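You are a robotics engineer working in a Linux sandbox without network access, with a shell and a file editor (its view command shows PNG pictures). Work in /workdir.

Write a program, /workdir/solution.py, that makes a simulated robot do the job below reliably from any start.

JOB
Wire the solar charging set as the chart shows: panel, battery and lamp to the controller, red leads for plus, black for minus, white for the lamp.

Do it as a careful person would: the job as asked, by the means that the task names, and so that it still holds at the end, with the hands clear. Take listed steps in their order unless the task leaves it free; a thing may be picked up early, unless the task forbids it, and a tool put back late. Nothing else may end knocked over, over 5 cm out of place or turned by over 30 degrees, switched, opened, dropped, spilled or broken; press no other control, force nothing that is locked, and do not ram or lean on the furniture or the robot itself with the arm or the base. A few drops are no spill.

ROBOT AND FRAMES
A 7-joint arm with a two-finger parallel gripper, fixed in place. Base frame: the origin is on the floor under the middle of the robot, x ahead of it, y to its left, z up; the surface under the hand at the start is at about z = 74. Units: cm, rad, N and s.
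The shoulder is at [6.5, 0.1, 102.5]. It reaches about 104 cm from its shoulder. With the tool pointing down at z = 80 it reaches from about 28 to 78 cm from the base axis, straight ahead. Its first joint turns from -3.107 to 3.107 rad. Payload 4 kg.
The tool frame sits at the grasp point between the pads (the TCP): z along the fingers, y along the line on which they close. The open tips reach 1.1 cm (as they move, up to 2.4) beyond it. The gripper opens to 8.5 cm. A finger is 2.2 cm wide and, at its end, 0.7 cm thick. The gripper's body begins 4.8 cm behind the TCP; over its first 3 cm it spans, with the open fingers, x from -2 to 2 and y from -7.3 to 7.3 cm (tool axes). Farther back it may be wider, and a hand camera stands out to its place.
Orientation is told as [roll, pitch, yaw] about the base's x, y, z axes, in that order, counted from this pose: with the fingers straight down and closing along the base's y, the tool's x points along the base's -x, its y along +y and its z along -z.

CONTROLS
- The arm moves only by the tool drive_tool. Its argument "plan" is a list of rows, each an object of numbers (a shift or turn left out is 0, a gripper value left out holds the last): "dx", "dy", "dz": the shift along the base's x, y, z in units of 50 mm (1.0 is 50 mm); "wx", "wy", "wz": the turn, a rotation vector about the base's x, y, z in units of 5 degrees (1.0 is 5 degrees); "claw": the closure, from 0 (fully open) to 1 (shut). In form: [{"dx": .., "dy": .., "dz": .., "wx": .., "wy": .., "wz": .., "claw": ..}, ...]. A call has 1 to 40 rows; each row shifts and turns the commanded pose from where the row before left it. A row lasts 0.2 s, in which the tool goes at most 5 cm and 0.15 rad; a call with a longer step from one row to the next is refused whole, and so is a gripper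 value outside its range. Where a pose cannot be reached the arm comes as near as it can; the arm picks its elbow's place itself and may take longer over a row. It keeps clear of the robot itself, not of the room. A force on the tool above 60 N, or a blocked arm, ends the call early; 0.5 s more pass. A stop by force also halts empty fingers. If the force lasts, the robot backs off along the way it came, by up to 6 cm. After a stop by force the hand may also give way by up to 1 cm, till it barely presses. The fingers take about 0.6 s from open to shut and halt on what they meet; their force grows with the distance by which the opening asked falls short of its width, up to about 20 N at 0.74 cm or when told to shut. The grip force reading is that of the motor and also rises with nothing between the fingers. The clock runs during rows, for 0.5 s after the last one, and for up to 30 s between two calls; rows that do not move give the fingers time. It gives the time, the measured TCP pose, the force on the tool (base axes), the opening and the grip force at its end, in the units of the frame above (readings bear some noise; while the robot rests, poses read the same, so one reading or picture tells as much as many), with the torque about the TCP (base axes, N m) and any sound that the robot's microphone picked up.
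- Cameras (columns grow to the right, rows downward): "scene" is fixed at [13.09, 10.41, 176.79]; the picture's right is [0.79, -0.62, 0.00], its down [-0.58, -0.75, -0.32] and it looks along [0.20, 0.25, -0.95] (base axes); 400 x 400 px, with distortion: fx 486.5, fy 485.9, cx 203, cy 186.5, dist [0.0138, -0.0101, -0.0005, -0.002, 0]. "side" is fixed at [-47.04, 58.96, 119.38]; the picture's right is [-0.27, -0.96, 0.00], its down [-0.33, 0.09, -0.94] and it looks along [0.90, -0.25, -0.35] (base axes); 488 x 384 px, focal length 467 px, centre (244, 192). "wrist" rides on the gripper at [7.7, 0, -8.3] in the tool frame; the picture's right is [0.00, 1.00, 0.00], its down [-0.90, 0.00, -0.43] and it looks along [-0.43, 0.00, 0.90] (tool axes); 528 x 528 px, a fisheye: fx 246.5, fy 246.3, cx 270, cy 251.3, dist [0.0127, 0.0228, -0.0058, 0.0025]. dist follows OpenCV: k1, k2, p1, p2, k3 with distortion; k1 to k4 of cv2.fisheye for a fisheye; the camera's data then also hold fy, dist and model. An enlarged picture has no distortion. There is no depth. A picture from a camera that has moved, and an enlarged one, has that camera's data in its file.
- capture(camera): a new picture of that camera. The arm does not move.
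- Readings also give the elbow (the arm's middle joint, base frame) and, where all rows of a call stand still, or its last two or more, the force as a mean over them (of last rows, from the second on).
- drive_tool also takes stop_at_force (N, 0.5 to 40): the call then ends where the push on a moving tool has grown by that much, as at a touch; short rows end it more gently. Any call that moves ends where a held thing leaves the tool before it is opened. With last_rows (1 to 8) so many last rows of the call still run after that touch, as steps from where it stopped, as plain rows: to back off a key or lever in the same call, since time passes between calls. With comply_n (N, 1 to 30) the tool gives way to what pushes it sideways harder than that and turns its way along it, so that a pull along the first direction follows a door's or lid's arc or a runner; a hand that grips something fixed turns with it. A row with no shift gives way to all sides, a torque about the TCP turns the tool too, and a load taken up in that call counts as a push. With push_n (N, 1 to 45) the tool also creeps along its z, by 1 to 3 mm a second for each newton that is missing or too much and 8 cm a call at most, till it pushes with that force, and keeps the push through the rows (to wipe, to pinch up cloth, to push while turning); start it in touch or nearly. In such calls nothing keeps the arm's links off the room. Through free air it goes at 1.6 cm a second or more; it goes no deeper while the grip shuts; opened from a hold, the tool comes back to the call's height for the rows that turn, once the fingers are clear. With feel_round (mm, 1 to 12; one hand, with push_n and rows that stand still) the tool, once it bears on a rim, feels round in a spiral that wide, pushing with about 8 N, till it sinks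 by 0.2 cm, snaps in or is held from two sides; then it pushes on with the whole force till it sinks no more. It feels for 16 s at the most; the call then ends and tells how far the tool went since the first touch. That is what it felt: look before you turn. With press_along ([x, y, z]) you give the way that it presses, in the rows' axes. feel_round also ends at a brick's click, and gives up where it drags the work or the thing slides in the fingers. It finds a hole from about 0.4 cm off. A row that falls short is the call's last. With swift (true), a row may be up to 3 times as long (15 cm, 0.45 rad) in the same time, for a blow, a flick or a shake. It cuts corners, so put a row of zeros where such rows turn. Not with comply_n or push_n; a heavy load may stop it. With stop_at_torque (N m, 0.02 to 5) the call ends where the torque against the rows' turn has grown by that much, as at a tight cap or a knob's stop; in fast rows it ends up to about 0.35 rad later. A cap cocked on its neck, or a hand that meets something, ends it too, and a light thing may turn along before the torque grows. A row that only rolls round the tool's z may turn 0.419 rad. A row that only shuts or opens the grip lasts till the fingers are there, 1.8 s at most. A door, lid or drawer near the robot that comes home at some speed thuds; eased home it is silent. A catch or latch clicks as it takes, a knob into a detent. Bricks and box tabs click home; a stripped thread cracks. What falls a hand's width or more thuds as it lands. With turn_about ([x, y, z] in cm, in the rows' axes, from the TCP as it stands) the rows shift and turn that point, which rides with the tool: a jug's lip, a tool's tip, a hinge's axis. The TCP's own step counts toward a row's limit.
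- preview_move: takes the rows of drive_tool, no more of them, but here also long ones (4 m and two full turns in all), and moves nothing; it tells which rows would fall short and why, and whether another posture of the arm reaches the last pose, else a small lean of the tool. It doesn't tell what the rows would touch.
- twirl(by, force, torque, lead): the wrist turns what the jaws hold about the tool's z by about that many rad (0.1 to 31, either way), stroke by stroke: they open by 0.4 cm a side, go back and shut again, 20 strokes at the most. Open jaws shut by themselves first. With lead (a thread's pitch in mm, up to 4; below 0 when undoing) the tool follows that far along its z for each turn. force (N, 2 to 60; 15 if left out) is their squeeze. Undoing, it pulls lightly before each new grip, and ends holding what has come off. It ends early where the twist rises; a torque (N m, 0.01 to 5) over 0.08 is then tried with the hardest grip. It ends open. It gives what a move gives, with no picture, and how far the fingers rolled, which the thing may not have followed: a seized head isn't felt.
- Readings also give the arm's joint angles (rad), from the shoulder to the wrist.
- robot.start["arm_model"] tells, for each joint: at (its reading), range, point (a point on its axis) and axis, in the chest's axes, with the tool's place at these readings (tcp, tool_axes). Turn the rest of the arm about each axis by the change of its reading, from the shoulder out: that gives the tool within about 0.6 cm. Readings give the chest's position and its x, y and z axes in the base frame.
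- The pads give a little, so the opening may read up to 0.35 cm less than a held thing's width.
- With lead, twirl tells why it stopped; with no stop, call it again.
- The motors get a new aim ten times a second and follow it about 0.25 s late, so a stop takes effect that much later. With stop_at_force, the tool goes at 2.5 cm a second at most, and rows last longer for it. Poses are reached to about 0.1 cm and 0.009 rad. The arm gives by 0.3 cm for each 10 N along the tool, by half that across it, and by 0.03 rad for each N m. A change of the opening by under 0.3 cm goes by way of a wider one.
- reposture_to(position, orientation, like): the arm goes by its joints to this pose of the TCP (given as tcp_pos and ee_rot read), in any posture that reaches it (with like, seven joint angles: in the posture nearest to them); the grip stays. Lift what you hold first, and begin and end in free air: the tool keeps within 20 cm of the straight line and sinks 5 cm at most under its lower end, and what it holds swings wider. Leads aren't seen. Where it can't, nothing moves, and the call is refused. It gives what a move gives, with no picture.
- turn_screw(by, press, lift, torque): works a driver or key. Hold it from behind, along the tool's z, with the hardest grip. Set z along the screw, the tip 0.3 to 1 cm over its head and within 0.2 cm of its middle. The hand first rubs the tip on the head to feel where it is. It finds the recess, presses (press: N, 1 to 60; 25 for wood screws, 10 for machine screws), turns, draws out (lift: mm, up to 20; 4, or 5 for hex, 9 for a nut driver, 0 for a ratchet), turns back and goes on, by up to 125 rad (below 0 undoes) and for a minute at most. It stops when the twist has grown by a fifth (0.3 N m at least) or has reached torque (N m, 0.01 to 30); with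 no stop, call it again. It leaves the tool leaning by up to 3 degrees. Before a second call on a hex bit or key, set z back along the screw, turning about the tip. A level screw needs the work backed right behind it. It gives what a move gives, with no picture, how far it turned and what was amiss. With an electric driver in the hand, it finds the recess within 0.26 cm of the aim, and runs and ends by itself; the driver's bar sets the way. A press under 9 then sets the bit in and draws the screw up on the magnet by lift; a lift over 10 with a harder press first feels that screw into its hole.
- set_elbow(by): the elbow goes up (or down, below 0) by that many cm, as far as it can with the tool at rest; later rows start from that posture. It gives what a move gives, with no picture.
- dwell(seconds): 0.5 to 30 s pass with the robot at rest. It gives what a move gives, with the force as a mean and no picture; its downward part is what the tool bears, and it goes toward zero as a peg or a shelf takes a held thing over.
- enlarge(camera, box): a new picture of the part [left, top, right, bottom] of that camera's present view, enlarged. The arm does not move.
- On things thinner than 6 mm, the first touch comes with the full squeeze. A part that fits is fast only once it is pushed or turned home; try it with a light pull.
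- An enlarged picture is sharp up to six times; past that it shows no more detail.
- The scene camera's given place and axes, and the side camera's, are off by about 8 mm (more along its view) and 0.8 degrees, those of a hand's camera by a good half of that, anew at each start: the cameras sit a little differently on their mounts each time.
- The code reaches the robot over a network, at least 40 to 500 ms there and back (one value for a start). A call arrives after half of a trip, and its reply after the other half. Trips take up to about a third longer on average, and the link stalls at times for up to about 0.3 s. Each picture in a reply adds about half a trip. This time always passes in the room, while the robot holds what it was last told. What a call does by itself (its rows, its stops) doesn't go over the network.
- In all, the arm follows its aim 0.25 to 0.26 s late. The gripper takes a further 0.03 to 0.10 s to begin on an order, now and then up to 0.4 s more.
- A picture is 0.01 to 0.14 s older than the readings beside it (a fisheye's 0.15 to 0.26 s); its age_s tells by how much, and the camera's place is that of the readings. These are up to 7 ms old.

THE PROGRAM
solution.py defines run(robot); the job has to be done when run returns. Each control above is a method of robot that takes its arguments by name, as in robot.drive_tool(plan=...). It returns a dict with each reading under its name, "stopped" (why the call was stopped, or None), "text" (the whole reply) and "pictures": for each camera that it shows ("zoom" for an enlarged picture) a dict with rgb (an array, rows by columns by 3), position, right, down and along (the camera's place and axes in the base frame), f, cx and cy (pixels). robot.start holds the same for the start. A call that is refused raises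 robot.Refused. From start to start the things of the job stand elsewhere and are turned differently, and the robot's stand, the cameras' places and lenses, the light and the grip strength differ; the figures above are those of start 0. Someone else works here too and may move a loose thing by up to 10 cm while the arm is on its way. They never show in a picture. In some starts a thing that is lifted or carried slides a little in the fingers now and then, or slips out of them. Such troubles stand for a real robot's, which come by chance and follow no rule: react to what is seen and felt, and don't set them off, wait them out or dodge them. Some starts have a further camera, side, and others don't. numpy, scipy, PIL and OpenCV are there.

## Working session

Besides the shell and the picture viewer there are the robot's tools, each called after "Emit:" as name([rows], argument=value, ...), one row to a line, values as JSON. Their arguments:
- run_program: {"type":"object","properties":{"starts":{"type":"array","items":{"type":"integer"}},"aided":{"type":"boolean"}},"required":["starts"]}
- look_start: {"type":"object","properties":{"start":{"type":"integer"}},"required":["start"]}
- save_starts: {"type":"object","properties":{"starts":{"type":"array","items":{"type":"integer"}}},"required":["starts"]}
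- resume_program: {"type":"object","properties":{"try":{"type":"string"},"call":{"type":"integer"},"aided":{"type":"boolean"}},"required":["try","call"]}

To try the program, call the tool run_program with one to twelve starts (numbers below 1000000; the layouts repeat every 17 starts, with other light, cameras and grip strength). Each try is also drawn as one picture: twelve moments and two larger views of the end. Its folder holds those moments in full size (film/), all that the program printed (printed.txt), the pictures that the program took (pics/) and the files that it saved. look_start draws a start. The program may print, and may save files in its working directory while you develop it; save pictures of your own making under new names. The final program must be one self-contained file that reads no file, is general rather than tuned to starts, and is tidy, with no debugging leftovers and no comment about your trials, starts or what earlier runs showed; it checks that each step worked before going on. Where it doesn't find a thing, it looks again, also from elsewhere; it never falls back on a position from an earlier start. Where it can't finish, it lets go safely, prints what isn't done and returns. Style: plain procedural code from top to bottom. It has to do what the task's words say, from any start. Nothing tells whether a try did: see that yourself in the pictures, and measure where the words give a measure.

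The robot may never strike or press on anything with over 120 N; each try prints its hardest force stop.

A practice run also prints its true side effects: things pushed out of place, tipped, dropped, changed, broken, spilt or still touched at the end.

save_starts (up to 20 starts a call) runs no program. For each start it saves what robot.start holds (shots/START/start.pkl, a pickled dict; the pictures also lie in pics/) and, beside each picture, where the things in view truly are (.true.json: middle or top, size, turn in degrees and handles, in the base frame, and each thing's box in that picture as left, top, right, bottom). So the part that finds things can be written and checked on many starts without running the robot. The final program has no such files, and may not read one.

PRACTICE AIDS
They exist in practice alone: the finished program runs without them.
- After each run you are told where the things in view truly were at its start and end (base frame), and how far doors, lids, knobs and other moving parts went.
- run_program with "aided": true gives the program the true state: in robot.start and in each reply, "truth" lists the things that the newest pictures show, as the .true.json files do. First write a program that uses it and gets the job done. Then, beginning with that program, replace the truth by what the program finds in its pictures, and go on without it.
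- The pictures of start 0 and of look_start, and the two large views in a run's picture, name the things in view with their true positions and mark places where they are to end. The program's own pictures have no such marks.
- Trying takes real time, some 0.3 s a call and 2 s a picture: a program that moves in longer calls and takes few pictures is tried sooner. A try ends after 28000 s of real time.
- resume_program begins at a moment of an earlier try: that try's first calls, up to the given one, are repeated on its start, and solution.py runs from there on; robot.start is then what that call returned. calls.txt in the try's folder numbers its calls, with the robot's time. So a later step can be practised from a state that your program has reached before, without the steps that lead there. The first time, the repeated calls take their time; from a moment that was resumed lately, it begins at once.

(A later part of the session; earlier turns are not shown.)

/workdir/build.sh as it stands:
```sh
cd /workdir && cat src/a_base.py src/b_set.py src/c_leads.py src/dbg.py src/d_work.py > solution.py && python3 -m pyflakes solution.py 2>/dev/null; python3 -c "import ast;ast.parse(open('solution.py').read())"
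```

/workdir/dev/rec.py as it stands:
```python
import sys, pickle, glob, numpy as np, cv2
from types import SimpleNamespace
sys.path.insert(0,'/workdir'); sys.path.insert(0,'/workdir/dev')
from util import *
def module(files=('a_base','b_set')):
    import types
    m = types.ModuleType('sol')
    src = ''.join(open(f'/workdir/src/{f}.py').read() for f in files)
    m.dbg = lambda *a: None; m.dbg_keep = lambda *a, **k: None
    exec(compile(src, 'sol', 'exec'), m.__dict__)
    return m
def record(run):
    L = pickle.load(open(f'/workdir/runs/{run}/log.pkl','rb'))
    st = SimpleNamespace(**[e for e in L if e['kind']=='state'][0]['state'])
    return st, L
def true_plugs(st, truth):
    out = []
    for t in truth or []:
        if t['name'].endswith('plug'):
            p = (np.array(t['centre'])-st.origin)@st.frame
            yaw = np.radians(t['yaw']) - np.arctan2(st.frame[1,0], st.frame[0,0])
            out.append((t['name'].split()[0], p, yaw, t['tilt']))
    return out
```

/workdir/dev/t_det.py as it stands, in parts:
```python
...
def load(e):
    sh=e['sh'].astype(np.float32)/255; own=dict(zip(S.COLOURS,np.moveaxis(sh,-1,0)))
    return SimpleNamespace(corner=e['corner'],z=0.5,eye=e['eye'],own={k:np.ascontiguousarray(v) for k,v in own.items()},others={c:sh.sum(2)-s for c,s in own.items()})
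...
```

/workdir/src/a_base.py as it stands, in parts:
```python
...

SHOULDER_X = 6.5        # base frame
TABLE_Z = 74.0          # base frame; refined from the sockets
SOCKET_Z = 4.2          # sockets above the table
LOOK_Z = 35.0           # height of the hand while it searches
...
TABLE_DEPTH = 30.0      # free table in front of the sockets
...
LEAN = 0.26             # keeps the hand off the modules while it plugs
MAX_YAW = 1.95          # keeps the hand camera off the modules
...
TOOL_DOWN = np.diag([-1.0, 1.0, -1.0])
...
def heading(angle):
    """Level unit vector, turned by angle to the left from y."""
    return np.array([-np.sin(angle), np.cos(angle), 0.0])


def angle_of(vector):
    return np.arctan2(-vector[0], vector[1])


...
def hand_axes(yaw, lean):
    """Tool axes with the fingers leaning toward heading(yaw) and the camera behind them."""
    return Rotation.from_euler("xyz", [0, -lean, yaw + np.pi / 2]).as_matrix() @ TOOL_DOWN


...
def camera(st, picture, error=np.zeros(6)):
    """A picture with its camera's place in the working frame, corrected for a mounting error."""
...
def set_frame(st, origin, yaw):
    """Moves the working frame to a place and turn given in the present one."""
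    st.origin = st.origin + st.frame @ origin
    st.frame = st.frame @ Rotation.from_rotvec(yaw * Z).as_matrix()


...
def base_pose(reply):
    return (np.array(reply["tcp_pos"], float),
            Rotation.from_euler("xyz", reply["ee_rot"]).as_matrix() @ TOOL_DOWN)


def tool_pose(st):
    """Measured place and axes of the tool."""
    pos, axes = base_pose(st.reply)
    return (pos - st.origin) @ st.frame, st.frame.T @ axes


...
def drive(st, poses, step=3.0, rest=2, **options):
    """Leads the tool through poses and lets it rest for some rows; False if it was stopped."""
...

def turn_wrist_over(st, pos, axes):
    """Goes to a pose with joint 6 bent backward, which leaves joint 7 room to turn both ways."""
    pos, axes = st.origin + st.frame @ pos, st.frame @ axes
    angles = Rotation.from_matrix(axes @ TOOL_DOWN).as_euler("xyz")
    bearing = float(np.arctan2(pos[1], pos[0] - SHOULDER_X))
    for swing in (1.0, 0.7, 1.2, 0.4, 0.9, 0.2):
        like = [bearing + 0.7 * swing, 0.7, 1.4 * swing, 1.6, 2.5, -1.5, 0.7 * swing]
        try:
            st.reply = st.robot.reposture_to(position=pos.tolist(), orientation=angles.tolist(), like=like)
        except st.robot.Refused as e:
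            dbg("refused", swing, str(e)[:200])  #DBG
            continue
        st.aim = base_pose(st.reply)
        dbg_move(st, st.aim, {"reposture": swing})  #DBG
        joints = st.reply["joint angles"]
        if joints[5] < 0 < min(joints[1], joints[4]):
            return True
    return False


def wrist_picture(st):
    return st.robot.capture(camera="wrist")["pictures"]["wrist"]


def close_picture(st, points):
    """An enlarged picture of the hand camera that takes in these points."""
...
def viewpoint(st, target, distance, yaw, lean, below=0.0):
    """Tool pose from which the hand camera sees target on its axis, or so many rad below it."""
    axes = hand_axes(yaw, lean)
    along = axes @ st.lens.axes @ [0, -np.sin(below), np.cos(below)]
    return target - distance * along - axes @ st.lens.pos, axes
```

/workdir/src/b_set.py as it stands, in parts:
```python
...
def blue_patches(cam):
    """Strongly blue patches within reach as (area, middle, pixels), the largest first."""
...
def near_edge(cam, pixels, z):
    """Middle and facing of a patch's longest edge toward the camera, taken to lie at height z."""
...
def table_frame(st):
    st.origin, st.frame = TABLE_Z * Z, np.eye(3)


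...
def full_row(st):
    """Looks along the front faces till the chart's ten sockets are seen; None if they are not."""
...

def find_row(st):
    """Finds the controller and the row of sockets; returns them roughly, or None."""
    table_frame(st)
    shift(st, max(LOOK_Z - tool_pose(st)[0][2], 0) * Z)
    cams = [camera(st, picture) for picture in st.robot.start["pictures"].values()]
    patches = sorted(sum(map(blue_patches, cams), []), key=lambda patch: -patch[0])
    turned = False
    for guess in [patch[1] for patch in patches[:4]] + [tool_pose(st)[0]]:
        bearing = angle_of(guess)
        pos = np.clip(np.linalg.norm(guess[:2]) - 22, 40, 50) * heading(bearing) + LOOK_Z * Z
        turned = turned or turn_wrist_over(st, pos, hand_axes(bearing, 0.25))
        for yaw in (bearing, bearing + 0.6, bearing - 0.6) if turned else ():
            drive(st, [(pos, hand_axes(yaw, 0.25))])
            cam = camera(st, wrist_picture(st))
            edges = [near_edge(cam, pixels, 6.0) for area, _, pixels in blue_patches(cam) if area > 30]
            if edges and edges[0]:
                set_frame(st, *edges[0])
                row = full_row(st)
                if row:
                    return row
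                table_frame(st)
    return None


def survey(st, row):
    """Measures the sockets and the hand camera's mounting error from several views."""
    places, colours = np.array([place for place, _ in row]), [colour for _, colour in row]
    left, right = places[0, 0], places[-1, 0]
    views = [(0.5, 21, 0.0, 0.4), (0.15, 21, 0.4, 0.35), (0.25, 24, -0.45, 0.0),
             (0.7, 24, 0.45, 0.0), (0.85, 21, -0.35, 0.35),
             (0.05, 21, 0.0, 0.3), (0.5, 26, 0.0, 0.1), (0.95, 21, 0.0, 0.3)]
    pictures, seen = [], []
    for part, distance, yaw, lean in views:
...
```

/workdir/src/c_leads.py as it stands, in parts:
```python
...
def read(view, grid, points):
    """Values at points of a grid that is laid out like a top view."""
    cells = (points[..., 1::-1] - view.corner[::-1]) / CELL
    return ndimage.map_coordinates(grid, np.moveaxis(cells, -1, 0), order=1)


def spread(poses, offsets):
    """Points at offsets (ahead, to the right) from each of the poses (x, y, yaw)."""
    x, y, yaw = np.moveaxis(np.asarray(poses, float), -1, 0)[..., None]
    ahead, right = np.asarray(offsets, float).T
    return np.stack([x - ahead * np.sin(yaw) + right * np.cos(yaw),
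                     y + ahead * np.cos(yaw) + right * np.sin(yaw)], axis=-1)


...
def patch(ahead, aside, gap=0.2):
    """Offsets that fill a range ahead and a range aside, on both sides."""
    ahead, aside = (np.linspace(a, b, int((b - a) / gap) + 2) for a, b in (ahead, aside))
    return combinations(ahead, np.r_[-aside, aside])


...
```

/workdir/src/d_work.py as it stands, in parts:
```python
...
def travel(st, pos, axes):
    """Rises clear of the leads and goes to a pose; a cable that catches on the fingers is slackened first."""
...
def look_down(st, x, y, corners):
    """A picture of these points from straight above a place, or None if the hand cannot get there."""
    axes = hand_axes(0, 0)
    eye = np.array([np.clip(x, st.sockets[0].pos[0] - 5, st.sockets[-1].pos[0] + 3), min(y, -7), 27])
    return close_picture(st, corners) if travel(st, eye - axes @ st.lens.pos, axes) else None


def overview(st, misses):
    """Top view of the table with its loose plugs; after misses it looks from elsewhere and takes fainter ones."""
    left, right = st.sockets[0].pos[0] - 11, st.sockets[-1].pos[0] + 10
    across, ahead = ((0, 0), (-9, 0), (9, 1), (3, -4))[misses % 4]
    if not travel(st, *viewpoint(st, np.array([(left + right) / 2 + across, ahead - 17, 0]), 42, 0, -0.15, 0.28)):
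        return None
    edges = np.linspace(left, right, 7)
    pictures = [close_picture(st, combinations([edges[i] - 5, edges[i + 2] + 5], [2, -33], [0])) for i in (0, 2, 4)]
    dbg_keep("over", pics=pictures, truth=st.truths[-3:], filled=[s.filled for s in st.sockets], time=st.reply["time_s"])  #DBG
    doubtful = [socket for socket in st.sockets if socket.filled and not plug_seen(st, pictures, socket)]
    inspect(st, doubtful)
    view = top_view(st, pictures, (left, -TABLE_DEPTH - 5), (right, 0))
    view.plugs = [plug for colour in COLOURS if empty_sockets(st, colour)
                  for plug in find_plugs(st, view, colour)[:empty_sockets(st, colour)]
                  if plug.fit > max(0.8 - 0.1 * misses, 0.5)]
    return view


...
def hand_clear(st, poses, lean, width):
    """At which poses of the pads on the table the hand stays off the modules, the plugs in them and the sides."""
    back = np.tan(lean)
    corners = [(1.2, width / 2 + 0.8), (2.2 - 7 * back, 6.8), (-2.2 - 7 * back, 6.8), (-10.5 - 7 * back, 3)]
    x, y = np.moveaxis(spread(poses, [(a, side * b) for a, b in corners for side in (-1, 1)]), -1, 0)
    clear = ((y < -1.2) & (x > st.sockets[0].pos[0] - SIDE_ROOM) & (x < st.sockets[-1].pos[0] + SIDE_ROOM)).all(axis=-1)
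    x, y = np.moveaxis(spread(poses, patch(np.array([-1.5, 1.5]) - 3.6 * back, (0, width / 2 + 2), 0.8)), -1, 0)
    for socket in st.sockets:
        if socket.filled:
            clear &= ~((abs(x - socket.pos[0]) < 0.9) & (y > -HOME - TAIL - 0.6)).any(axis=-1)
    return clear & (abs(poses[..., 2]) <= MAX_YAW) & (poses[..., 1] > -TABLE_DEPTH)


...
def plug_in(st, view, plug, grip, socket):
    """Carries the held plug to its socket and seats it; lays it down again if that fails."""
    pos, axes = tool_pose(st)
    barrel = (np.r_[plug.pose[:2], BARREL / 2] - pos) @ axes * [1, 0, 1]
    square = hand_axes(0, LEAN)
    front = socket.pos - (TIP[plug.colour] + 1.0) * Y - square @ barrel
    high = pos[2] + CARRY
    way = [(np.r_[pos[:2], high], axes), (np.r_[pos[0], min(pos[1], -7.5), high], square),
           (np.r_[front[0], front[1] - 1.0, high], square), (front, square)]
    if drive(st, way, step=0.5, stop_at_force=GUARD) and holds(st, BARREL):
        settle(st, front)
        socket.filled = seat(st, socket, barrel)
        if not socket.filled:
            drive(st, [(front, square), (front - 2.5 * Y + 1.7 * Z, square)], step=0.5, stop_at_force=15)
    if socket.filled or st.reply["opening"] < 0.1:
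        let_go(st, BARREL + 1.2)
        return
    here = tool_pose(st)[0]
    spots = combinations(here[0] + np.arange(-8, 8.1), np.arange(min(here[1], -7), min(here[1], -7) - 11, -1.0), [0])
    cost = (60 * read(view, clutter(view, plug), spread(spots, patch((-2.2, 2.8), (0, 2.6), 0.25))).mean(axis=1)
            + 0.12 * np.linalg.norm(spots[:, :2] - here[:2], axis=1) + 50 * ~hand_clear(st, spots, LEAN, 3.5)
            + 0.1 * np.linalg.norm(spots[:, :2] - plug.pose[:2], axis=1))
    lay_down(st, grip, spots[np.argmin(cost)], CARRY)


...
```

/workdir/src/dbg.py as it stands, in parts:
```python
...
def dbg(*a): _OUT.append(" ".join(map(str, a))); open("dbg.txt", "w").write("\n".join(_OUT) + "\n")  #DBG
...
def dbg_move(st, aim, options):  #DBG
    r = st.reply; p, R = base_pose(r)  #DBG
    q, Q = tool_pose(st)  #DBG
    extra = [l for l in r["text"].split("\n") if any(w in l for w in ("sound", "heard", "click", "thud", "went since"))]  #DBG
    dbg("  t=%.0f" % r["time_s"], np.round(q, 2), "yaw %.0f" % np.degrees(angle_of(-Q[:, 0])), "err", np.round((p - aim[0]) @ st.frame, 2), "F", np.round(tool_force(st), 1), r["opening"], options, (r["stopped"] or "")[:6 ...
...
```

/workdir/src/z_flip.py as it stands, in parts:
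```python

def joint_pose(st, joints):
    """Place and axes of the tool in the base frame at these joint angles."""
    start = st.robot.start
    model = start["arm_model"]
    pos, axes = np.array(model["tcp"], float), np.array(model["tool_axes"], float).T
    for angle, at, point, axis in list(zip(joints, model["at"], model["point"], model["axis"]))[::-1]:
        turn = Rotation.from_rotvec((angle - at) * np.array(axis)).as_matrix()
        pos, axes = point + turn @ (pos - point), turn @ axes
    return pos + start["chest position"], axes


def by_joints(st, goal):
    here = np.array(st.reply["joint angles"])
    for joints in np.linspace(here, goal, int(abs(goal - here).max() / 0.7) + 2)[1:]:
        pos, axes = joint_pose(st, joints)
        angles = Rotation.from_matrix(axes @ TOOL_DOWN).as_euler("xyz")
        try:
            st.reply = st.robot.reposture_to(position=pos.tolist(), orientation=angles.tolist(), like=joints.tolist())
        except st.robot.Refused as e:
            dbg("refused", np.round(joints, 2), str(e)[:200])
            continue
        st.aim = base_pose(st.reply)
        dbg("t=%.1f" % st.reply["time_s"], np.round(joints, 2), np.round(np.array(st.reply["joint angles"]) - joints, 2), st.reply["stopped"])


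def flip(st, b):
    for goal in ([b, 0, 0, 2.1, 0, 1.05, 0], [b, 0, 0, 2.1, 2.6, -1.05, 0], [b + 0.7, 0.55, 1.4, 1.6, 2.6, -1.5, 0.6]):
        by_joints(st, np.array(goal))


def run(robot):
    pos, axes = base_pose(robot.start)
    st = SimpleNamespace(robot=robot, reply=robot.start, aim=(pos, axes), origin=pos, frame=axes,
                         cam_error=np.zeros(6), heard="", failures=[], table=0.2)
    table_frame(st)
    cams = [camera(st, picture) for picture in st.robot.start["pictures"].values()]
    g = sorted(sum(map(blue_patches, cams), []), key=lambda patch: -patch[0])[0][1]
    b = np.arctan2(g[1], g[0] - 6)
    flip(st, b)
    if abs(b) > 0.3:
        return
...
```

```bash
cd /workdir/runs; for s in 0 4; do grep -v "^  t=" 017_start$s/dbg.txt | cut -c1-200; done; for s in 8 6; do echo == $s; grep -v "^  t=" 017_start$s/dbg.txt | cut -c1-220; done
```

```text
t=2.4 [ 1.44  0.11 -0.02  1.76  0.    1.27  0.95] [ 0.02 -0.    0.02  0.01 -0.01 -0.01  0.01] None
t=4.8 [ 1.21  0.06 -0.01  1.93  0.    1.16  0.48] [ 0.12 -0.    0.13  0.01 -0.01 -0.    0.01] None
t=7.1 [0.97 0.   0.   2.1  0.   1.05 0.  ] [ 0.22 -0.    0.22  0.    0.    0.   -0.  ] None
t=10.0 [ 1.13 -0.    0.16  2.1   0.65  0.53 -0.  ] [ 0.01 -0.    0.01  0.   -0.   -0.01  0.01] None
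t=12.9 [ 1.08 -0.    0.11  2.1   1.3   0.   -0.  ] [ 0.03 -0.    0.03  0.   -0.1  -0.    0.1 ] None
t=15.9 [ 1.02 -0.    0.05  2.1   1.95 -0.52 -0.  ] [ 0.06 -0.    0.06  0.01 -0.01  0.    0.01] None
t=18.8 [ 0.97  0.    0.    2.1   2.6  -1.05  0.  ] [ 0.08 -0.    0.08  0.    0.    0.01 -0.01] None
t=21.6 [ 1.36  0.27  0.74  1.85  2.6  -1.27  0.3 ] [-0.05 -0.01 -0.07  0.    0.02  0.02 -0.02] None
t=24.3 [ 1.67  0.55  1.4   1.6   2.6  -1.5   0.6 ] [-0.01 -0.03 -0.04 -0.    0.03  0.02 -0.03] None
t=2.8 [-0.32  0.46 -1.16  1.59  0.46  1.52  1.8 ] [-0.    0.   -0.01  0.    0.01 -0.   -0.01] None
t=5.8 [ 0.08  0.31 -0.77  1.76  0.31  1.36  1.2 ] [ 0.01  0.    0.01 -0.    0.    0.    0.  ] None
t=8.8 [ 0.48  0.15 -0.39  1.93  0.15  1.21  0.6 ] [-0.    0.   -0.01  0.    0.   -0.   -0.  ] None
t=11.8 [0.88 0.   0.   2.1  0.   1.05 0.  ] [-0.23  0.01 -0.23 -0.01  0.01  0.   -0.  ] None
t=15.0 [ 0.71  0.01 -0.18  2.09  0.66  0.53 -0.  ] [-0.06  0.   -0.06 -0.   -0.01 -0.    0.01] None
t=18.0 [ 0.76  0.   -0.12  2.1   1.3   0.   -0.  ] [-0.12  0.   -0.12 -0.01 -0.1   0.01  0.11] None
t=21.1 [ 0.82  0.   -0.06  2.1   1.95 -0.52 -0.  ] [-0.19  0.01 -0.19 -0.   -0.01  0.01  0.01] None
t=24.2 [ 0.88  0.    0.    2.1   2.6  -1.05  0.  ] [-0.26  0.01 -0.26 -0.01  0.    0.   -0.  ] None
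t=26.8 [ 0.94  0.19  0.3   1.93  2.6  -1.2   0.2 ] [-0.04 -0.   -0.04 -0.    0.01  0.   -0.01] None
t=29.4 [ 1.26  0.37  0.85  1.76  2.6  -1.35  0.4 ] [-0.04 -0.01 -0.06 -0.01  0.02  0.01 -0.02] None
t=32.2 [ 1.58  0.55  1.4   1.6   2.6  -1.5   0.6 ] [-0.01 -0.03 -0.04  0.    0.02  0.02 -0.02] None
== 8
t=2.3 [-0.76  0.05  0.02  1.77 -0.    1.32 -1.58] [-0.12  0.   -0.13 -0.    0.01 -0.   -0.01] None
t=4.7 [-0.51  0.04  0.01  1.88 -0.    1.23 -1.05] [-0.02  0.   -0.02 -0.    0.    0.   -0.01] None
t=7.1 [-0.26  0.02  0.01  1.99 -0.    1.14 -0.53] [-0.14  0.   -0.15 -0.    0.01 -0.   -0.02] None
t=9.4 [-0.01  0.    0.    2.1   0.    1.05  0.  ] [-0.26  0.01 -0.27 -0.01  0.    0.   -0.01] None
t=12.2 [-0.21  0.01 -0.2   2.09  0.65  0.53 -0.01] [-0.05  0.   -0.05 -0.01 -0.    0.01  0.01] None
t=14.8 [-0.14  0.   -0.13  2.1   1.3   0.   -0.  ] [-0.1   0.   -0.1  -0.   -0.07 -0.    0.07] None
t=17.6 [-0.08  0.   -0.07  2.1   1.95 -0.52 -0.  ] [-0.16  0.01 -0.16 -0.01  0.    0.   -0.01] None
t=20.3 [-0.01  0.    0.    2.1   2.6  -1.05  0.  ] [-0.21  0.   -0.21 -0.   -0.    0.    0.  ] None
t=22.4 [ 0.08  0.19  0.33  1.93  2.6  -1.2   0.2 ] [-0.01 -0.   -0.01  0.    0.    0.   -0.  ] None
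t=24.6 [ 0.39  0.37  0.86  1.77  2.6  -1.35  0.4 ] [-0.02 -0.01 -0.03  0.    0.01  0.01 -0.01] None
t=26.8 [ 0.69  0.55  1.4   1.6   2.6  -1.5   0.6 ] [-0.01 -0.02 -0.03 -0.    0.02  0.01 -0.03] None
(4, -11, 32, 0, -0.15) w 43.2 [ 0.75  0.52  1.33  1.5   2.71 -1.64  0.58] el [22.66, 13.94, 138.83] err 0.1 None
(4, -11, 13, 0, 0.26) w 30.6 [ 0.72  0.47  1.1   2.25  2.19 -0.61  1.07] el [21.16, 12.23, 139.84] err 0.1 None
(4, -11, 6, 0, 0.26) w 30.8 [ 0.5   0.62  0.83  2.32  1.74 -0.49  1.49] el [28.25, 11.25, 136.54] err 0.1 None
elbow -10 t=38.2 [ 0.77  0.95  1.38  2.32  1.64 -1.    1.56] [31.92, 22.97, 126.45] time_s: 38.2|tcp_pos: [44.67, -2.89, 79.92]|ee_rot: [0.0, -0.262, 0.007]|contact_force: [-0.2, -0.1, -0.5]|wrist_torque: [0.0, 0.04, -0.
(2, -12, 6, 0, 0.26) w 29.6 [ 0.84  0.94  1.39  2.36  1.63 -0.99  1.53] el [29.81, 25.11, 126.83] err 0.1 None
(2, -13, 6, 0, 0.26) w 28.6 [ 0.85  0.94  1.4   2.39  1.62 -1.    1.56] el [29.64, 25.05, 126.58] err 0.2 None
(2, -14, 6, 0, 0.26) w 27.6 [ 0.85  0.93  1.41  2.42  1.62 -0.99  1.59] el [29.32, 24.84, 127.24] err 0.1 None
(2, -15, 6, 0, 0.26) w 26.6 [ 0.85  0.92  1.41  2.45  1.61 -0.98  1.63] el [29.34, 24.9, 127.6] err 0.1 None
(2, -16, 6, 0, 0.26) w 25.6 [ 0.86  0.91  1.43  2.48  1.61 -0.99  1.66] el [28.71, 24.58, 127.48] err 0.1 None
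(2, -17, 6, 0, 0.26) w 24.6 [ 0.87  0.9   1.44  2.52  1.6  -0.98  1.68] el [28.33, 24.57, 128.16] err 0.1 None
elbow -10 t=47.8 [ 0.89  1.18  1.71  2.52  1.64 -1.36  1.68] [31.66, 29.44, 117.62] time_s: 47.8|tcp_pos: [38.58, -0.81, 80.04]|ee_rot: [0.0, -0.262, 0.007]|contact_force: [-0.3, 0.5, 1.0]|wrist_torque: [-0.01, 0.01, 0.0
(2, -17, 6, 0, 0.26) w 24.6 [ 0.88  1.18  1.71  2.52  1.64 -1.36  1.68] el [31.71, 29.71, 118.03] err 0.1 None
(2, -18, 6, 0, 0.26) w 23.6 [ 0.41  0.47  0.61  2.53  1.38 -0.3   1.84] el [24.06, 7.31, 139.76] err 0.1 None
(2, -15, 6, 0, 0.26) w 26.6 [ 0.37  0.49  0.55  2.44  1.59 -0.27  1.61] el [25.2, 6.69, 139.73] err 0.1 None
(2, -10, 6, 0, 0.26) w 31.6 [ 0.41  0.56  0.6   2.29  1.87 -0.34  1.29] el [27.04, 8.28, 137.85] err 0.0 None
(2, -7, 6, 0, 0.26) w 34.6 [ 0.44  0.61  0.64  2.19  1.96 -0.4   1.17] el [28.36, 9.53, 137.2] err 0.1 None
(2, -10, 6, 0, 0.0) w 39.5 [ 0.57  0.72  0.88  2.03  2.33 -0.78  0.82] el [30.11, 14.43, 133.53] err 0.1 None
(2, -14, 6, 0, 0.0) w 35.4 [ 0.58  0.66  0.87  2.16  2.31 -0.69  0.87] el [28.5, 14.22, 135.48] err 0.1 None
(2, -18, 6, 0, 0.0) w 31.4 [ 0.59  0.6   0.86  2.29  2.29 -0.61  0.93] el [26.42, 12.91, 137.0] err 0.1 None
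(2, -20, 6, 0, 0.0) w 29.6 [ 0.59  0.57  0.85  2.35  2.28 -0.56  0.96] el [25.36, 12.26, 137.42] err 0.1 None
(2, -22, 6, 0, 0.0) w 27.5 [ 0.58  0.53  0.84  2.41  2.26 -0.52  0.99] el [24.32, 11.45, 138.26] err 0.1 None
(2, -24, 6, 0, 0.0) w 25.4 [ 0.59  0.51  0.85  2.48  2.22 -0.48  1.06] el [23.74, 11.16, 138.88] err 0.1 None
(2, -18, 6, 0, 0.0) w 31.5 [ 0.6   0.6   0.87  2.29  2.29 -0.61  0.93] el [26.41, 13.09, 136.91] err 0.1 None
elbow -10 t=72.0 [ 0.84  0.92  1.38  2.29  2.   -1.03  1.27] [29.11, 24.38, 127.24] time_s: 72.0|tcp_pos: [37.63, -0.86, 80.07]|ee_rot: [0.0, -0.005, 0.007]|contact_force: [-0.2, 0.0, 0.0]|wrist_torque: [0.04, 0.01, 0.0]
(2, -20, 6, 0, 0.0) w 29.5 [ 0.86  0.9   1.4   2.35  1.99 -1.01  1.32] el [28.74, 24.69, 128.0] err 0.2 None
(2, -22, 6, 0, 0.0) w 27.5 [ 0.87  0.87  1.42  2.41  1.99 -0.98  1.36] el [28.0, 24.43, 129.29] err 0.2 None
(2, -24, 6, 0, 0.0) w 25.6 [ 0.88  0.85  1.44  2.48  1.98 -0.96  1.42] el [27.19, 23.95, 129.74] err 0.2 None
(2, -18, 6, 0, 0.0) w 31.4 [ 0.84  0.91  1.38  2.3   2.   -1.02  1.27] el [29.44, 24.09, 127.8] err 0.0 None
(4, -11, 32, 0, -0.15) w 43.4 [ 0.78  0.7   1.61  1.49  2.54 -1.77  0.78] el [26.59, 18.49, 134.33] err 0.1 None
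== 6
t=2.6 [-0.05  0.22 -0.46  1.69  0.13  1.27  1.9 ] [ 0.01 -0.    0.01  0.   -0.01 -0.    0.01] None
t=5.3 [-0.07  0.15 -0.31  1.83  0.09  1.2   1.27] [ 0.01  0.    0.01 -0.   -0.    0.    0.  ] None
t=7.9 [-0.1   0.07 -0.15  1.96  0.04  1.12  0.63] [-0.01 -0.   -0.01  0.    0.    0.    0.  ] None
t=10.5 [-0.12  0.    0.    2.1   0.    1.05  0.  ] [-0.06  0.   -0.06  0.   -0.   -0.   -0.  ] None
t=13.2 [-0.17  0.   -0.05  2.1   0.65  0.52 -0.  ] [-0.01  0.   -0.01 -0.   -0.    0.   -0.  ] None
t=15.8 [-0.15  0.   -0.03  2.1   1.3  -0.   -0.  ] [-0.02 -0.   -0.02  0.   -0.06  0.    0.06] None
t=18.6 [-0.14  0.   -0.02  2.1   1.95 -0.53 -0.  ] [-0.03 -0.   -0.03 -0.    0.01  0.   -0.01] None
t=21.2 [-0.12  0.    0.    2.1   2.6  -1.05  0.  ] [-0.04 -0.   -0.04  0.   -0.    0.01 -0.  ] None
t=23.1 [ 0.09  0.18  0.44  1.94  2.6  -1.2   0.2 ] [-0.03 -0.   -0.03  0.    0.    0.   -0.01] None
t=25.1 [ 0.33  0.37  0.92  1.77  2.6  -1.35  0.4 ] [-0.02 -0.01 -0.03  0.    0.    0.01 -0.01] None
t=27.1 [ 0.58  0.55  1.4   1.6   2.6  -1.5   0.6 ] [-0.01 -0.02 -0.04 -0.    0.02  0.01 -0.03] None
(4, -11, 32, 0, -0.15) w 43.1 [ 0.74  0.51  1.31  1.5   2.73 -1.63  0.56] el [22.13, 13.61, 138.79] err 0.0 None
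(4, -11, 13, 0, 0.26) w 30.6 [ 0.71  0.46  1.08  2.25  2.2  -0.59  1.05] el [20.75, 11.76, 139.79] err 0.0 None
(4, -11, 6, 0, 0.26) w 30.5 [ 0.48  0.6   0.8   2.32  1.74 -0.47  1.48] el [27.9, 10.64, 136.9] err 0.1 None
(2, -12, 6, 0, 0.26) w 29.5 [ 0.54  0.58  0.78  2.36  1.7  -0.43  1.47] el [26.57, 11.57, 137.54] err 0.1 None
(2, -13, 6, 0, 0.26) w 28.5 [ 0.54  0.57  0.77  2.39  1.66 -0.41  1.52] el [26.03, 10.88, 137.63] err 0.0 None
(2, -14, 6, 0, 0.26) w 27.4 [ 0.53  0.56  0.77  2.42  1.61 -0.4   1.58] el [25.94, 10.62, 137.97] err 0.1 None
(2, -15, 6, 0, 0.26) w 26.5 [ 0.53  0.55  0.77  2.45  1.56 -0.4   1.64] el [25.77, 10.68, 138.1] err 0.1 None
(2, -16, 6, 0, 0.26) w 25.5 [ 0.55  0.54  0.79  2.48  1.52 -0.4   1.69] el [25.13, 10.87, 138.37] err 0.1 None
(-4, -12, 6, 0, 0.26) w 29.9 [ 0.71  0.57  0.73  2.34  1.76 -0.35  1.21] el [24.05, 14.69, 137.6] err 0.1 None
(-10, -12, 6, 0, 0.26) w 31.5 [ 0.92  0.61  0.78  2.3   1.88 -0.36  0.9 ] el [21.4, 19.18, 136.59] err 0.1 None
(-16, -12, 6, 0, 0.26) w 34.1 [ 1.13  0.67  0.86  2.22  2.01 -0.42  0.59] el [17.88, 23.59, 134.98] err 0.0 None
(-22, -12, 6, 0, 0.26) w 37.5 [ 1.3   0.75  0.93  2.11  2.1  -0.51  0.34] el [14.51, 27.67, 133.09] err 0.0 None
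(-16, -12, 6, 0, 0.26) w 34.1 [ 1.14  0.67  0.86  2.22  2.01 -0.42  0.6 ] el [17.88, 23.74, 135.17] err 0.1 None
(-10, -12, 6, 0, 0.26) w 31.5 [ 0.92  0.6   0.77  2.29  1.9  -0.35  0.88] el [21.35, 18.63, 136.93] err 0.0 None
(-4, -12, 6, 0, 0.26) w 29.9 [ 0.7   0.57  0.72  2.34  1.77 -0.34  1.21] el [24.02, 14.17, 137.74] err 0.0 None
(2, -12, 6, 0, 0.26) w 29.5 [ 0.51  0.57  0.74  2.35  1.72 -0.4   1.45] el [26.31, 10.73, 137.68] err 0.0 None
(8, -12, 6, 0, 0.26) w 30.3 [ 0.33  0.59  0.77  2.33  1.73 -0.48  1.62] el [28.72, 7.07, 137.18] err 0.0 None
(14, -12, 6, 0, 0.26) w 32.2 [ 0.15  0.62  0.78  2.27  1.79 -0.56  1.72] el [30.73, 3.02, 136.59] err 0.1 None
(20, -12, 6, 0, 0.26) w 35.0 [ 0.    0.66  0.81  2.18  1.86 -0.65  1.78] el [32.17, -0.94, 135.4] err 0.1 None
(14, -12, 6, 0, 0.26) w 32.2 [ 0.15  0.62  0.79  2.27  1.79 -0.56  1.73] el [30.72, 3.08, 136.68] err 0.1 None
(8, -12, 6, 0, 0.26) w 30.2 [ 0.32  0.58  0.76  2.33  1.73 -0.47  1.63] el [28.67, 6.94, 137.39] err 0.0 None
(2, -12, 6, 0, 0.26) w 29.5 [ 0.5   0.57  0.73  2.36  1.71 -0.39  1.46] el [26.58, 10.46, 137.82] err 0.0 None
(2, -12, 6, 0.5, 0.26) w 30.9 [ 0.34  0.57  0.68  2.31  1.83 -0.54  1.94] el [27.98, 7.17, 137.92] err 0.1 None
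(2, -12, 6, 1.0, 0.26) w 34.1 [ 0.23  0.6   0.63  2.21  2.04 -0.68  2.27] el [29.56, 4.86, 137.02] err 0.0 None
(2, -12, 6, 1.5, 0.26) w 38.0 [ 0.18  0.64  0.58  2.08  2.26 -0.8   2.55] el [31.1, 3.85, 136.34] err 0.0 None
(2, -12, 6, 0.5, 0.26) w 31.0 [ 0.33  0.57  0.67  2.31  1.83 -0.54  1.94] el [27.9, 7.13, 137.61] err 0.1 None
(2, -12, 6, -0.5, 0.26) w 30.7 [ 0.74  0.65  0.92  2.32  1.9  -0.4   0.67] el [25.71, 17.13, 135.8] err 0.1 None
(2, -12, 6, -1.0, 0.26) w 33.8 [ 0.95  0.83  1.17  2.23  2.08 -0.61 -0.07] el [24.97, 25.29, 130.37] err 0.0 None
(2, -12, 6, -1.5, 0.26) w 37.6 [ 1.    1.    1.33  2.11  2.16 -0.88 -0.65] el [26.32, 29.62, 124.5] err 0.1 None
(2, -12, 6, -0.5, 0.26) w 30.5 [ 0.74  0.64  0.9   2.33  1.9  -0.38  0.66] el [25.29, 16.47, 135.95] err 0.1 None
(2, -12, 6, 0, 0.26) w 29.5 [ 0.48  0.56  0.7   2.35  1.73 -0.38  1.44] el [26.55, 9.84, 138.04] err 0.0 None
(2, -20, 6, 0.5, 0.0) w 29.5 [ 0.58  0.56  0.84  2.35  2.3  -0.56  1.43] el [25.39, 11.79, 137.73] err 0.1 None
(2, -20, 6, 1.0, 0.0) w 29.6 [ 0.48  0.52  0.68  2.34  2.42 -0.5   1.8 ] el [25.21, 8.92, 138.71] err 0.0 None
(2, -20, 6, 1.5, 0.0) w 29.7 [ 0.37  0.49  0.54  2.34  2.55 -0.45  2.16] el [25.01, 6.59, 139.61] err 0.1 None
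(2, -20, 6, 1.9, 0.0) w 29.6 [ 0.3   0.48  0.44  2.34  2.64 -0.42  2.47] el [24.96, 5.29, 139.76] err 0.1 None
(2, -20, 6, 0.5, 0.0) w 29.4 [ 0.58  0.56  0.83  2.35  2.29 -0.55  1.44] el [25.36, 11.71, 138.12] err 0.1 None
(2, -20, 6, -0.5, 0.0) w 29.5 [ 0.73  0.67  1.09  2.35  2.14 -0.71  0.61] el [26.07, 16.91, 135.2] err 0.1 None
(2, -20, 6, -1.0, 0.0) w 29.5 [ 0.79  0.74  1.21  2.35  2.08 -0.8   0.19] el [26.96, 19.89, 133.21] err 0.0 None
(2, -20, 6, -1.5, 0.0) w 29.7 [ 0.83  0.82  1.3   2.35  2.04 -0.9  -0.25] el [27.8, 22.2, 130.84] err 0.0 None
(2, -20, 6, -1.9, 0.0) w 29.7 [ 0.85  0.88  1.38  2.35  2.02 -0.98 -0.61] el [28.45, 24.06, 128.88] err 0.1 None
(2, -20, 6, -0.5, 0.0) w 29.5 [ 0.74  0.68  1.1   2.35  2.13 -0.72  0.63] el [26.15, 17.35, 135.25] err 0.0 None
(2, -20, 6, 0, 0.0) w 29.5 [ 0.66  0.61  0.98  2.35  2.2  -0.64  1.04] el [25.74, 14.46, 136.55] err 0.1 None
(4, -11, 32, 0, -0.15) w 43.3 [ 0.73  0.5   1.28  1.49  2.74 -1.63  0.56] el [22.03, 13.4, 139.04] err 0.1 None
```

```bash
cd /workdir; python3 - <<'E'
import re,glob,numpy as np,pickle
np.set_printoptions(precision=2,suppress=True,linewidth=200)
for f in sorted(glob.glob('runs/016_start*/dbg.txt')):
    t=open(f).read()
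    i=t.find('origin')
    Q=[];ov=[]
    for l in t[i:].split('\n'):
        k=re.match(r'\s+t=(\d+) \[\s*([-\d.]+)\s+([-\d.]+)\s+([-\d.]+)\s*\] yaw (-?\d+).*\[([-\d., ]+)\]$',l)
        if not k: continue
        q=np.array(eval(k.group(6))); Q.append(q)
        if float(k.group(4))>30: ov.append(q)
    Q=np.array(Q)
    if 'start8' in f: continue
    print(f.split('/')[1],'min',Q.min(0),'max',Q.max(0),'ov',np.median(ov,axis=0), 'prev',t.count('preview'))
for f in sorted(glob.glob('runs/016_start*/dbg.txt')):
    t=open(f).read()
    print(f.split('/')[1],' '.join(l.split()[1]+':'+l.split()[2][0]+l.split()[3] for l in t.split('\n') if l.startswith('inspect')))
    L=pickle.load(open(f.replace('dbg.txt','log.pkl'),'rb'))
    s=np.array([e['fit'] for e in L if e['kind']=='seen'])
    print('    seen n',len(s),'lowest',np.sort(s)[:6],'median %.2f'%np.median(s))
E
```

```text
016_start0 min [ 0.9  0.5  0.1  0.9  1.8 -1.8 -1.2] max [ 2.   1.2  1.4  2.3  2.8 -0.   1.8] ov [ 1.5  0.6  1.1  1.2  2.7 -1.7  0.3] prev 0
016_start10 min [ 0.8  0.7  0.8  0.8  1.5 -1.9 -0.2] max [ 2.2  1.2  1.4  2.3  2.6 -0.5  1.8] ov [ 1.3  0.8  1.2  1.   2.5 -1.9  0.5] prev 0
016_start12 min [ 0.5  0.6  0.3  0.8  1.9 -1.8 -0.8] max [ 1.7  1.1  1.3  2.2  2.8 -0.3  2.7] ov [ 1.2  0.7  0.9  1.   2.7 -1.8  0.3] prev 0
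016_start13 min [ 0.5  0.8  0.8  0.   1.7 -2.  -0.4] max [ 1.8  1.3  1.4  2.1  2.5 -0.6  1.5] ov [ 1.1  0.9  1.1  0.7  2.4 -2.   0.3] prev 0
016_start14 min [ 0.5  0.7  0.4  0.   1.8 -1.9 -0.3] max [ 1.7  1.3  1.1  2.1  2.7 -0.4  2.1] ov [ 1.   0.8  0.9  0.7  2.6 -1.9  0.4] prev 0
016_start15 min [ 0.5  0.6  0.5  1.   1.5 -1.9 -0.5] max [ 2.1  1.2  1.5  2.4  2.7 -0.4  2.3] ov [ 1.5   0.7   1.35  1.3   2.5  -1.8   0.5 ] prev 0
016_start16 min [ 0.6  0.6  0.2  0.3  1.8 -1.9 -0.4] max [ 1.8  1.2  1.2  2.2  2.6 -0.3  2.1] ov [ 1.1  0.8  0.9  0.7  2.6 -1.9  0.3] prev 0
016_start2 min [ 0.6  0.5  0.1  0.4  1.9 -1.8 -0.5] max [ 1.7  1.1  1.   2.2  2.8 -0.2  2.4] ov [ 1.2  0.7  0.9  1.   2.7 -1.8  0.3] prev 0
016_start5 min [ 0.6  0.7  0.7  0.   1.7 -2.  -0.5] max [ 1.9  1.2  1.3  2.1  2.6 -0.5  1.4] ov [ 1.1  0.8  1.   0.7  2.5 -1.9  0.3] prev 0
016_start6 min [-0.6  0.4  0.4  1.1  1.4 -1.6  0.2] max [ 1.   0.9  1.2  2.4  2.9 -0.3  2.5] ov [ 0.4  0.5  1.1  1.4  2.8 -1.6  0.7] prev 0
016_start9 min [ 0.9  0.7  0.9  0.7  1.7 -1.9 -0.4] max [ 2.1  1.3  1.5  2.3  2.5 -0.6  1.7] ov [ 1.4  0.8  1.3  1.   2.4 -1.9  0.4] prev 0
016_start0 -20:T-0.02 -16:T-0.02 -8:T-0.02 -4:T0.02 -0:T-0.06 3:T-0.02 8:T-0.10 16:T-0.02 20:T0.02 29:T-0.06
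    seen n 104 lowest [1.25 1.29 1.31 1.31 1.33 1.35] median 1.84
016_start10 -21:T-0.02 -17:T-0.02 -9:T-0.02 -5:T-0.02 -1:T-0.06 2:T-0.02 7:T-0.10 15:T0.02 19:T-0.06 28:T-0.14
    seen n 72 lowest [1.32 1.35 1.35 1.38 1.41 1.46] median 1.72
016_start12 -20:T-0.02 -17:T-0.02 -8:T-0.02 -5:T0.02 -1:T0.02 3:T0.02 7:T-0.10 16:T0.02 19:T0.02 29:T-0.06
    seen n 92 lowest [1.29 1.39 1.4  1.43 1.44 1.47] median 1.77
016_start13 -20:T0.02 -16:T-0.02 -8:T-0.02 -4:T0.02 0:T-0.02 4:T-0.06 8:T-0.10 16:T-0.02 20:T-0.06 29:T-0.10
    seen n 77 lowest [1.38 1.4  1.42 1.42 1.44 1.47] median 1.77
016_start14 -20:T-0.06 -16:T-0.02 -8:T-0.02 -4:T-0.02 -0:T-0.02 3:T-0.02 8:T-0.10 16:T0.02 20:T-0.02 29:T-0.10
    seen n 73 lowest [1.36 1.37 1.39 1.39 1.4  1.4 ] median 1.73
016_start15 -20:T-0.06 -16:T-0.06 -8:T-0.06 -4:T0.02 -0:T-0.30 4:T0.06 8:T0.02 16:T0.02 20:T-0.02 29:T-0.06
    seen n 84 lowest [1.39 1.4  1.45 1.48 1.49 1.5 ] median 1.86
016_start16 -20:T-0.06 -16:T-0.02 -8:T-0.06 -4:T0.02 -0:T-0.06 3:T-0.06 8:T0.02 16:T-0.02 20:T0.02 29:T0.02
    seen n 70 lowest [1.3  1.38 1.43 1.44 1.47 1.48] median 1.82
016_start2 -19:T-0.02 -16:T-0.02 -7:T-0.06 -4:T0.02 1:T0.02 4:T0.06 8:T-0.06 17:T0.02 20:T0.02 30:T-0.10
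    seen n 88 lowest [1.33 1.37 1.42 1.42 1.43 1.44] median 1.76
016_start5 -20:T-0.06 -16:T-0.06 -8:T-0.06 -4:T-0.06 0:T-0.06 4:T-0.02 8:T-0.10 16:T-0.02 20:T0.02 29:T-0.06
    seen n 73 lowest [1.27 1.3  1.33 1.34 1.37 1.37] median 1.69
016_start6 -20:T0.06 -16:T0.06 -8:T0.02 -4:T0.02 0:T-0.02 4:T0.02 8:T-0.06 16:T0.02 20:T-0.02 29:T-0.06
    seen n 69 lowest [1.25 1.31 1.33 1.4  1.41 1.42] median 1.71
016_start8 
    seen n 324 lowest [1.47 1.48 1.48 1.48 1.5  1.5 ] median 1.88
016_start9 -20:T0.02 -16:T-0.02 -8:T-0.02 -4:T0.02 0:T-0.02 4:T-0.02 8:T-0.10 16:T-0.02 20:T0.02 29:T-0.10
    seen n 82 lowest [1.41 1.45 1.47 1.48 1.48 1.5 ] median 1.89
```

```bash
cd /workdir; python3 - <<'E'
import pickle,numpy as np,cv2
rows=[]
for s in (15,0,12):
    L=pickle.load(open(f'runs/016_start{s}/log.pkl','rb'))
    ims=[np.asarray(e['pics'][0]['rgb']) for e in L if e['kind']=='inspect']
    ov=[e for e in L if e['kind']=='over'][-1]['pics']
    ims=ims[1:]+[np.asarray(ov[1]['rgb'])]
    ims=[cv2.resize(i,(int(i.shape[1]*300/i.shape[0]),300)) for i in ims]
    r=np.hstack(ims)[:,:1500]
    rows.append(np.pad(r,((0,0),(0,1500-r.shape[1]),(0,0))))
cv2.imwrite('view/a.png',np.vstack(rows)[...,::-1])
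E
```

```text
(no output)
```

View /workdir/view/a.png

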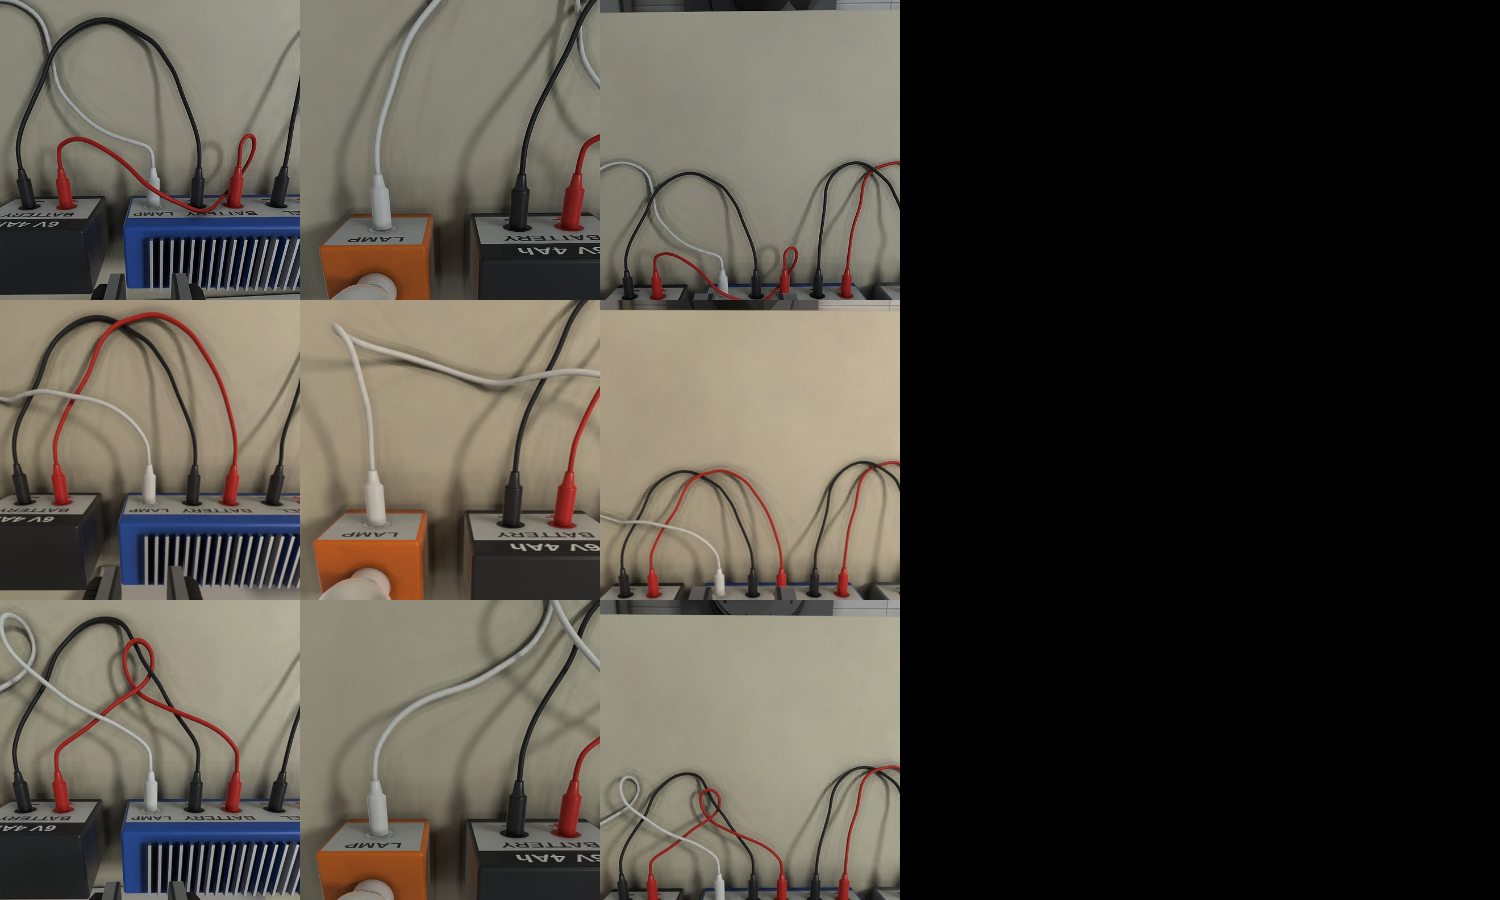

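```bash
cd /workdir; python3 - <<'E'
import re
a=open('src/a_base.py').read()
i=a.index('def turn_wrist_over'); j=a.index('def wrist_picture')
a=a[:i]+'''def joint_pose(st, joints):
    """Place and axes of the tool in the base frame at these joint angles."""
    model = st.robot.start["arm_model"]
    pos, axes = np.array(model["tcp"], float), np.array(model["tool_axes"], float).T
    for angle, at, point, axis in list(zip(joints, model["at"], model["point"], model["axis"]))[::-1]:
        turn = Rotation.from_rotvec((angle - at) * np.array(axis)).as_matrix()
        pos, axes = point + turn @ (pos - point), turn @ axes
    return pos + st.robot.start["chest position"], axes


def shoulder(st):
    return (SHOULDER - st.origin) @ st.frame


def in_posture(st):
    """Whether the elbow is out to the left and joint 6 bent backward, which leaves joint 7 room to turn both ways."""
    joints = st.reply["joint angles"]
    return joints[1] > 0 and joints[2] > 0.85 and joints[4] > 1 and joints[5] < 0


def take_posture(st, place):
    """Brings the arm into its working posture, facing a place; short steps keep it over the table."""
    bearing = angle_of(st.frame @ (place - shoulder(st))) + np.pi / 2
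    goals = np.array([[0, 0, 0, 2.0, 0, 1.15, 0], [0, 0, 0, 2.0, 2.6, -1.15, 0], [1.05, 0.62, 1.8, 1.6, 2.45, -1.5, 0.6]])
    goals[:, 0] += bearing
    for goal in goals[2 if st.reply["joint angles"][5] < 0 else 0:]:
        here = np.array(st.reply["joint angles"])
        for joints in np.linspace(here, goal, int(abs(goal - here).max() / 0.7) + 2)[1:]:
            pos, axes = joint_pose(st, joints)
            angles = Rotation.from_matrix(axes @ TOOL_DOWN).as_euler("xyz")
            try:
                st.reply = st.robot.reposture_to(position=pos.tolist(), orientation=angles.tolist(), like=joints.tolist())
            except st.robot.Refused:
                dbg("refused", joints)  #DBG
                continue
            st.aim = base_pose(st.reply)
            dbg_move(st, st.aim, {"reposture": 1})  #DBG
            if st.reply["stopped"]:
                return False
    return in_posture(st)


'''+a[j:]
a=a.replace('''SHOULDER_X = 6.5        # base frame
''','''SHOULDER = np.array([6.5, 0.1, 102.5])  # base frame
WRIST = 31.0            # from the wrist to the TCP
WRIST_REACH = 26.0, 70.0  # from the shoulder to the wrist, with the elbow clear of its stops
''')
open('src/a_base.py','w').write(a)

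b=open('src/b_set.py').read()
i=b.index('def find_row'); j=b.index('def survey')
b=b[:i]+'''def find_row(st):
    """Finds the controller and the row of sockets; returns them roughly, or None."""
    table_frame(st)
    cams = [camera(st, picture) for picture in st.robot.start["pictures"].values()]
    patches = sorted(sum(map(blue_patches, cams), []), key=lambda patch: -patch[0])
    for guess in [patch[1] for patch in patches[:4]] + [tool_pose(st)[0]]:
        bearing = angle_of(guess)
        pos = np.clip(np.linalg.norm(guess[:2]) - 22, 40, 50) * heading(bearing) + LOOK_Z * Z
        for yaw in (bearing, bearing + 0.6, bearing - 0.6) if in_posture(st) or take_posture(st, guess) else ():
            drive(st, [(pos, hand_axes(yaw, 0.25))])
            cam = camera(st, wrist_picture(st))
            edges = [near_edge(cam, pixels, 6.0) for area, _, pixels in blue_patches(cam) if area > 30]
            if edges and edges[0]:
                set_frame(st, *edges[0])
                row = full_row(st)
                if row:
                    return row
                table_frame(st)
    return None


'''+b[j:]
open('src/b_set.py','w').write(b)

d=open('src/d_work.py').read()
d=d.replace('''    return close_picture(st, corners) if travel(st, eye - axes @ st.lens.pos, axes) else None
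''','''    pos = eye - axes @ st.lens.pos
    pos[1] -= max(np.linalg.norm(pos + WRIST * Z - shoulder(st)) - WRIST_REACH[1], 0)
    return close_picture(st, corners) if travel(st, pos, axes) else None
''')
d=d.replace('''    if not travel(st, *viewpoint(st, np.array([(left + right) / 2 + across, ahead - 17, 0]), 42, 0, -0.15, 0.28)):
        return None
''','''    target = np.array([(left + right) / 2 + across, ahead - 17, 0])
    pose = viewpoint(st, target, 42, 0, -0.15, 0.28)
    if not (travel(st, *pose) and (in_posture(st) or take_posture(st, 0 * Z) and travel(st, *pose))):
        return None
''')
d=d.replace('''    return clear & (abs(poses[..., 2]) <= MAX_YAW) & (poses[..., 1] > -TABLE_DEPTH)
''','''    wrist = spread(poses, [(-WRIST * np.sin(lean), 0)])[..., 0, :]
    clear &= np.linalg.norm(wrist - shoulder(st)[:2], axis=-1) > WRIST_REACH[0]
    return clear & (abs(poses[..., 2]) <= MAX_YAW) & (poses[..., 1] > -TABLE_DEPTH)
''')
d=d.replace('''    """At which poses of the pads on the table the hand stays off the modules, the plugs in them and the sides."""''','''    """At which poses of the pads on the table the hand stays off the modules, their plugs, the sides and the robot."""''')
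d=d.replace('''    way = [(np.r_[pos[:2], high], axes), (np.r_[pos[0], min(pos[1], -7.5), high], square),
''','''    nearest = shoulder(st)[1] + WRIST_REACH[0] + WRIST * np.sin(LEAN)
    way = [(np.r_[pos[:2], high], axes), (np.r_[pos[0], np.clip(pos[1], nearest, -7.5), high], square),
''')
open('src/d_work.py','w').write(d)
E
grep -n "SHOULDER_X" src/[a-d]*.py; sed -n 1,45p dev/t_plan.py
```

```text
# offline: plan on recorded overviews
from rec import *
import time
S=module(('a_base','b_set','c_leads','d_work'))
S.dbg=lambda *a: print('   ',' '.join(map(str,a))[:210])
run=sys.argv[1]; st,L=record(run); st.story=''; st.failures=[]; st.truths=[None]*3
O=[e for e in L if e['kind']=='over']
S.travel=lambda *a: True; S.reachable=lambda *a: True; S.inspect=lambda st,s: s and print('doubt',[round(x.pos[0]) for x in s])
for i in map(int,sys.argv[2:]):
    e=O[i]; t=time.time()
    for s,f in zip(st.sockets,e['filled']): s.filled=f
    it=iter(e['pics']); S.close_picture=lambda *a: next(it)
    view=S.overview(st,0); t1=time.time()
    sockets=next([st.sockets[n] for n in ns] for _,ns in S.CHART if not all(st.sockets[n].filled for n in ns))
    move=S.clearing_move(st,view,sockets) or S.plugging_move(st,view,sockets); t2=time.time()
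    if move:
        move.plug.cable=S.trace_cable(view,move.plug,20); S.choose_grip(st,view,move.plug,move)
    print(i,'avoid' if move and move.avoid else '', '%.1f %.1f %.1f'%(t1-t,t2-t1,time.time()-t2))
```

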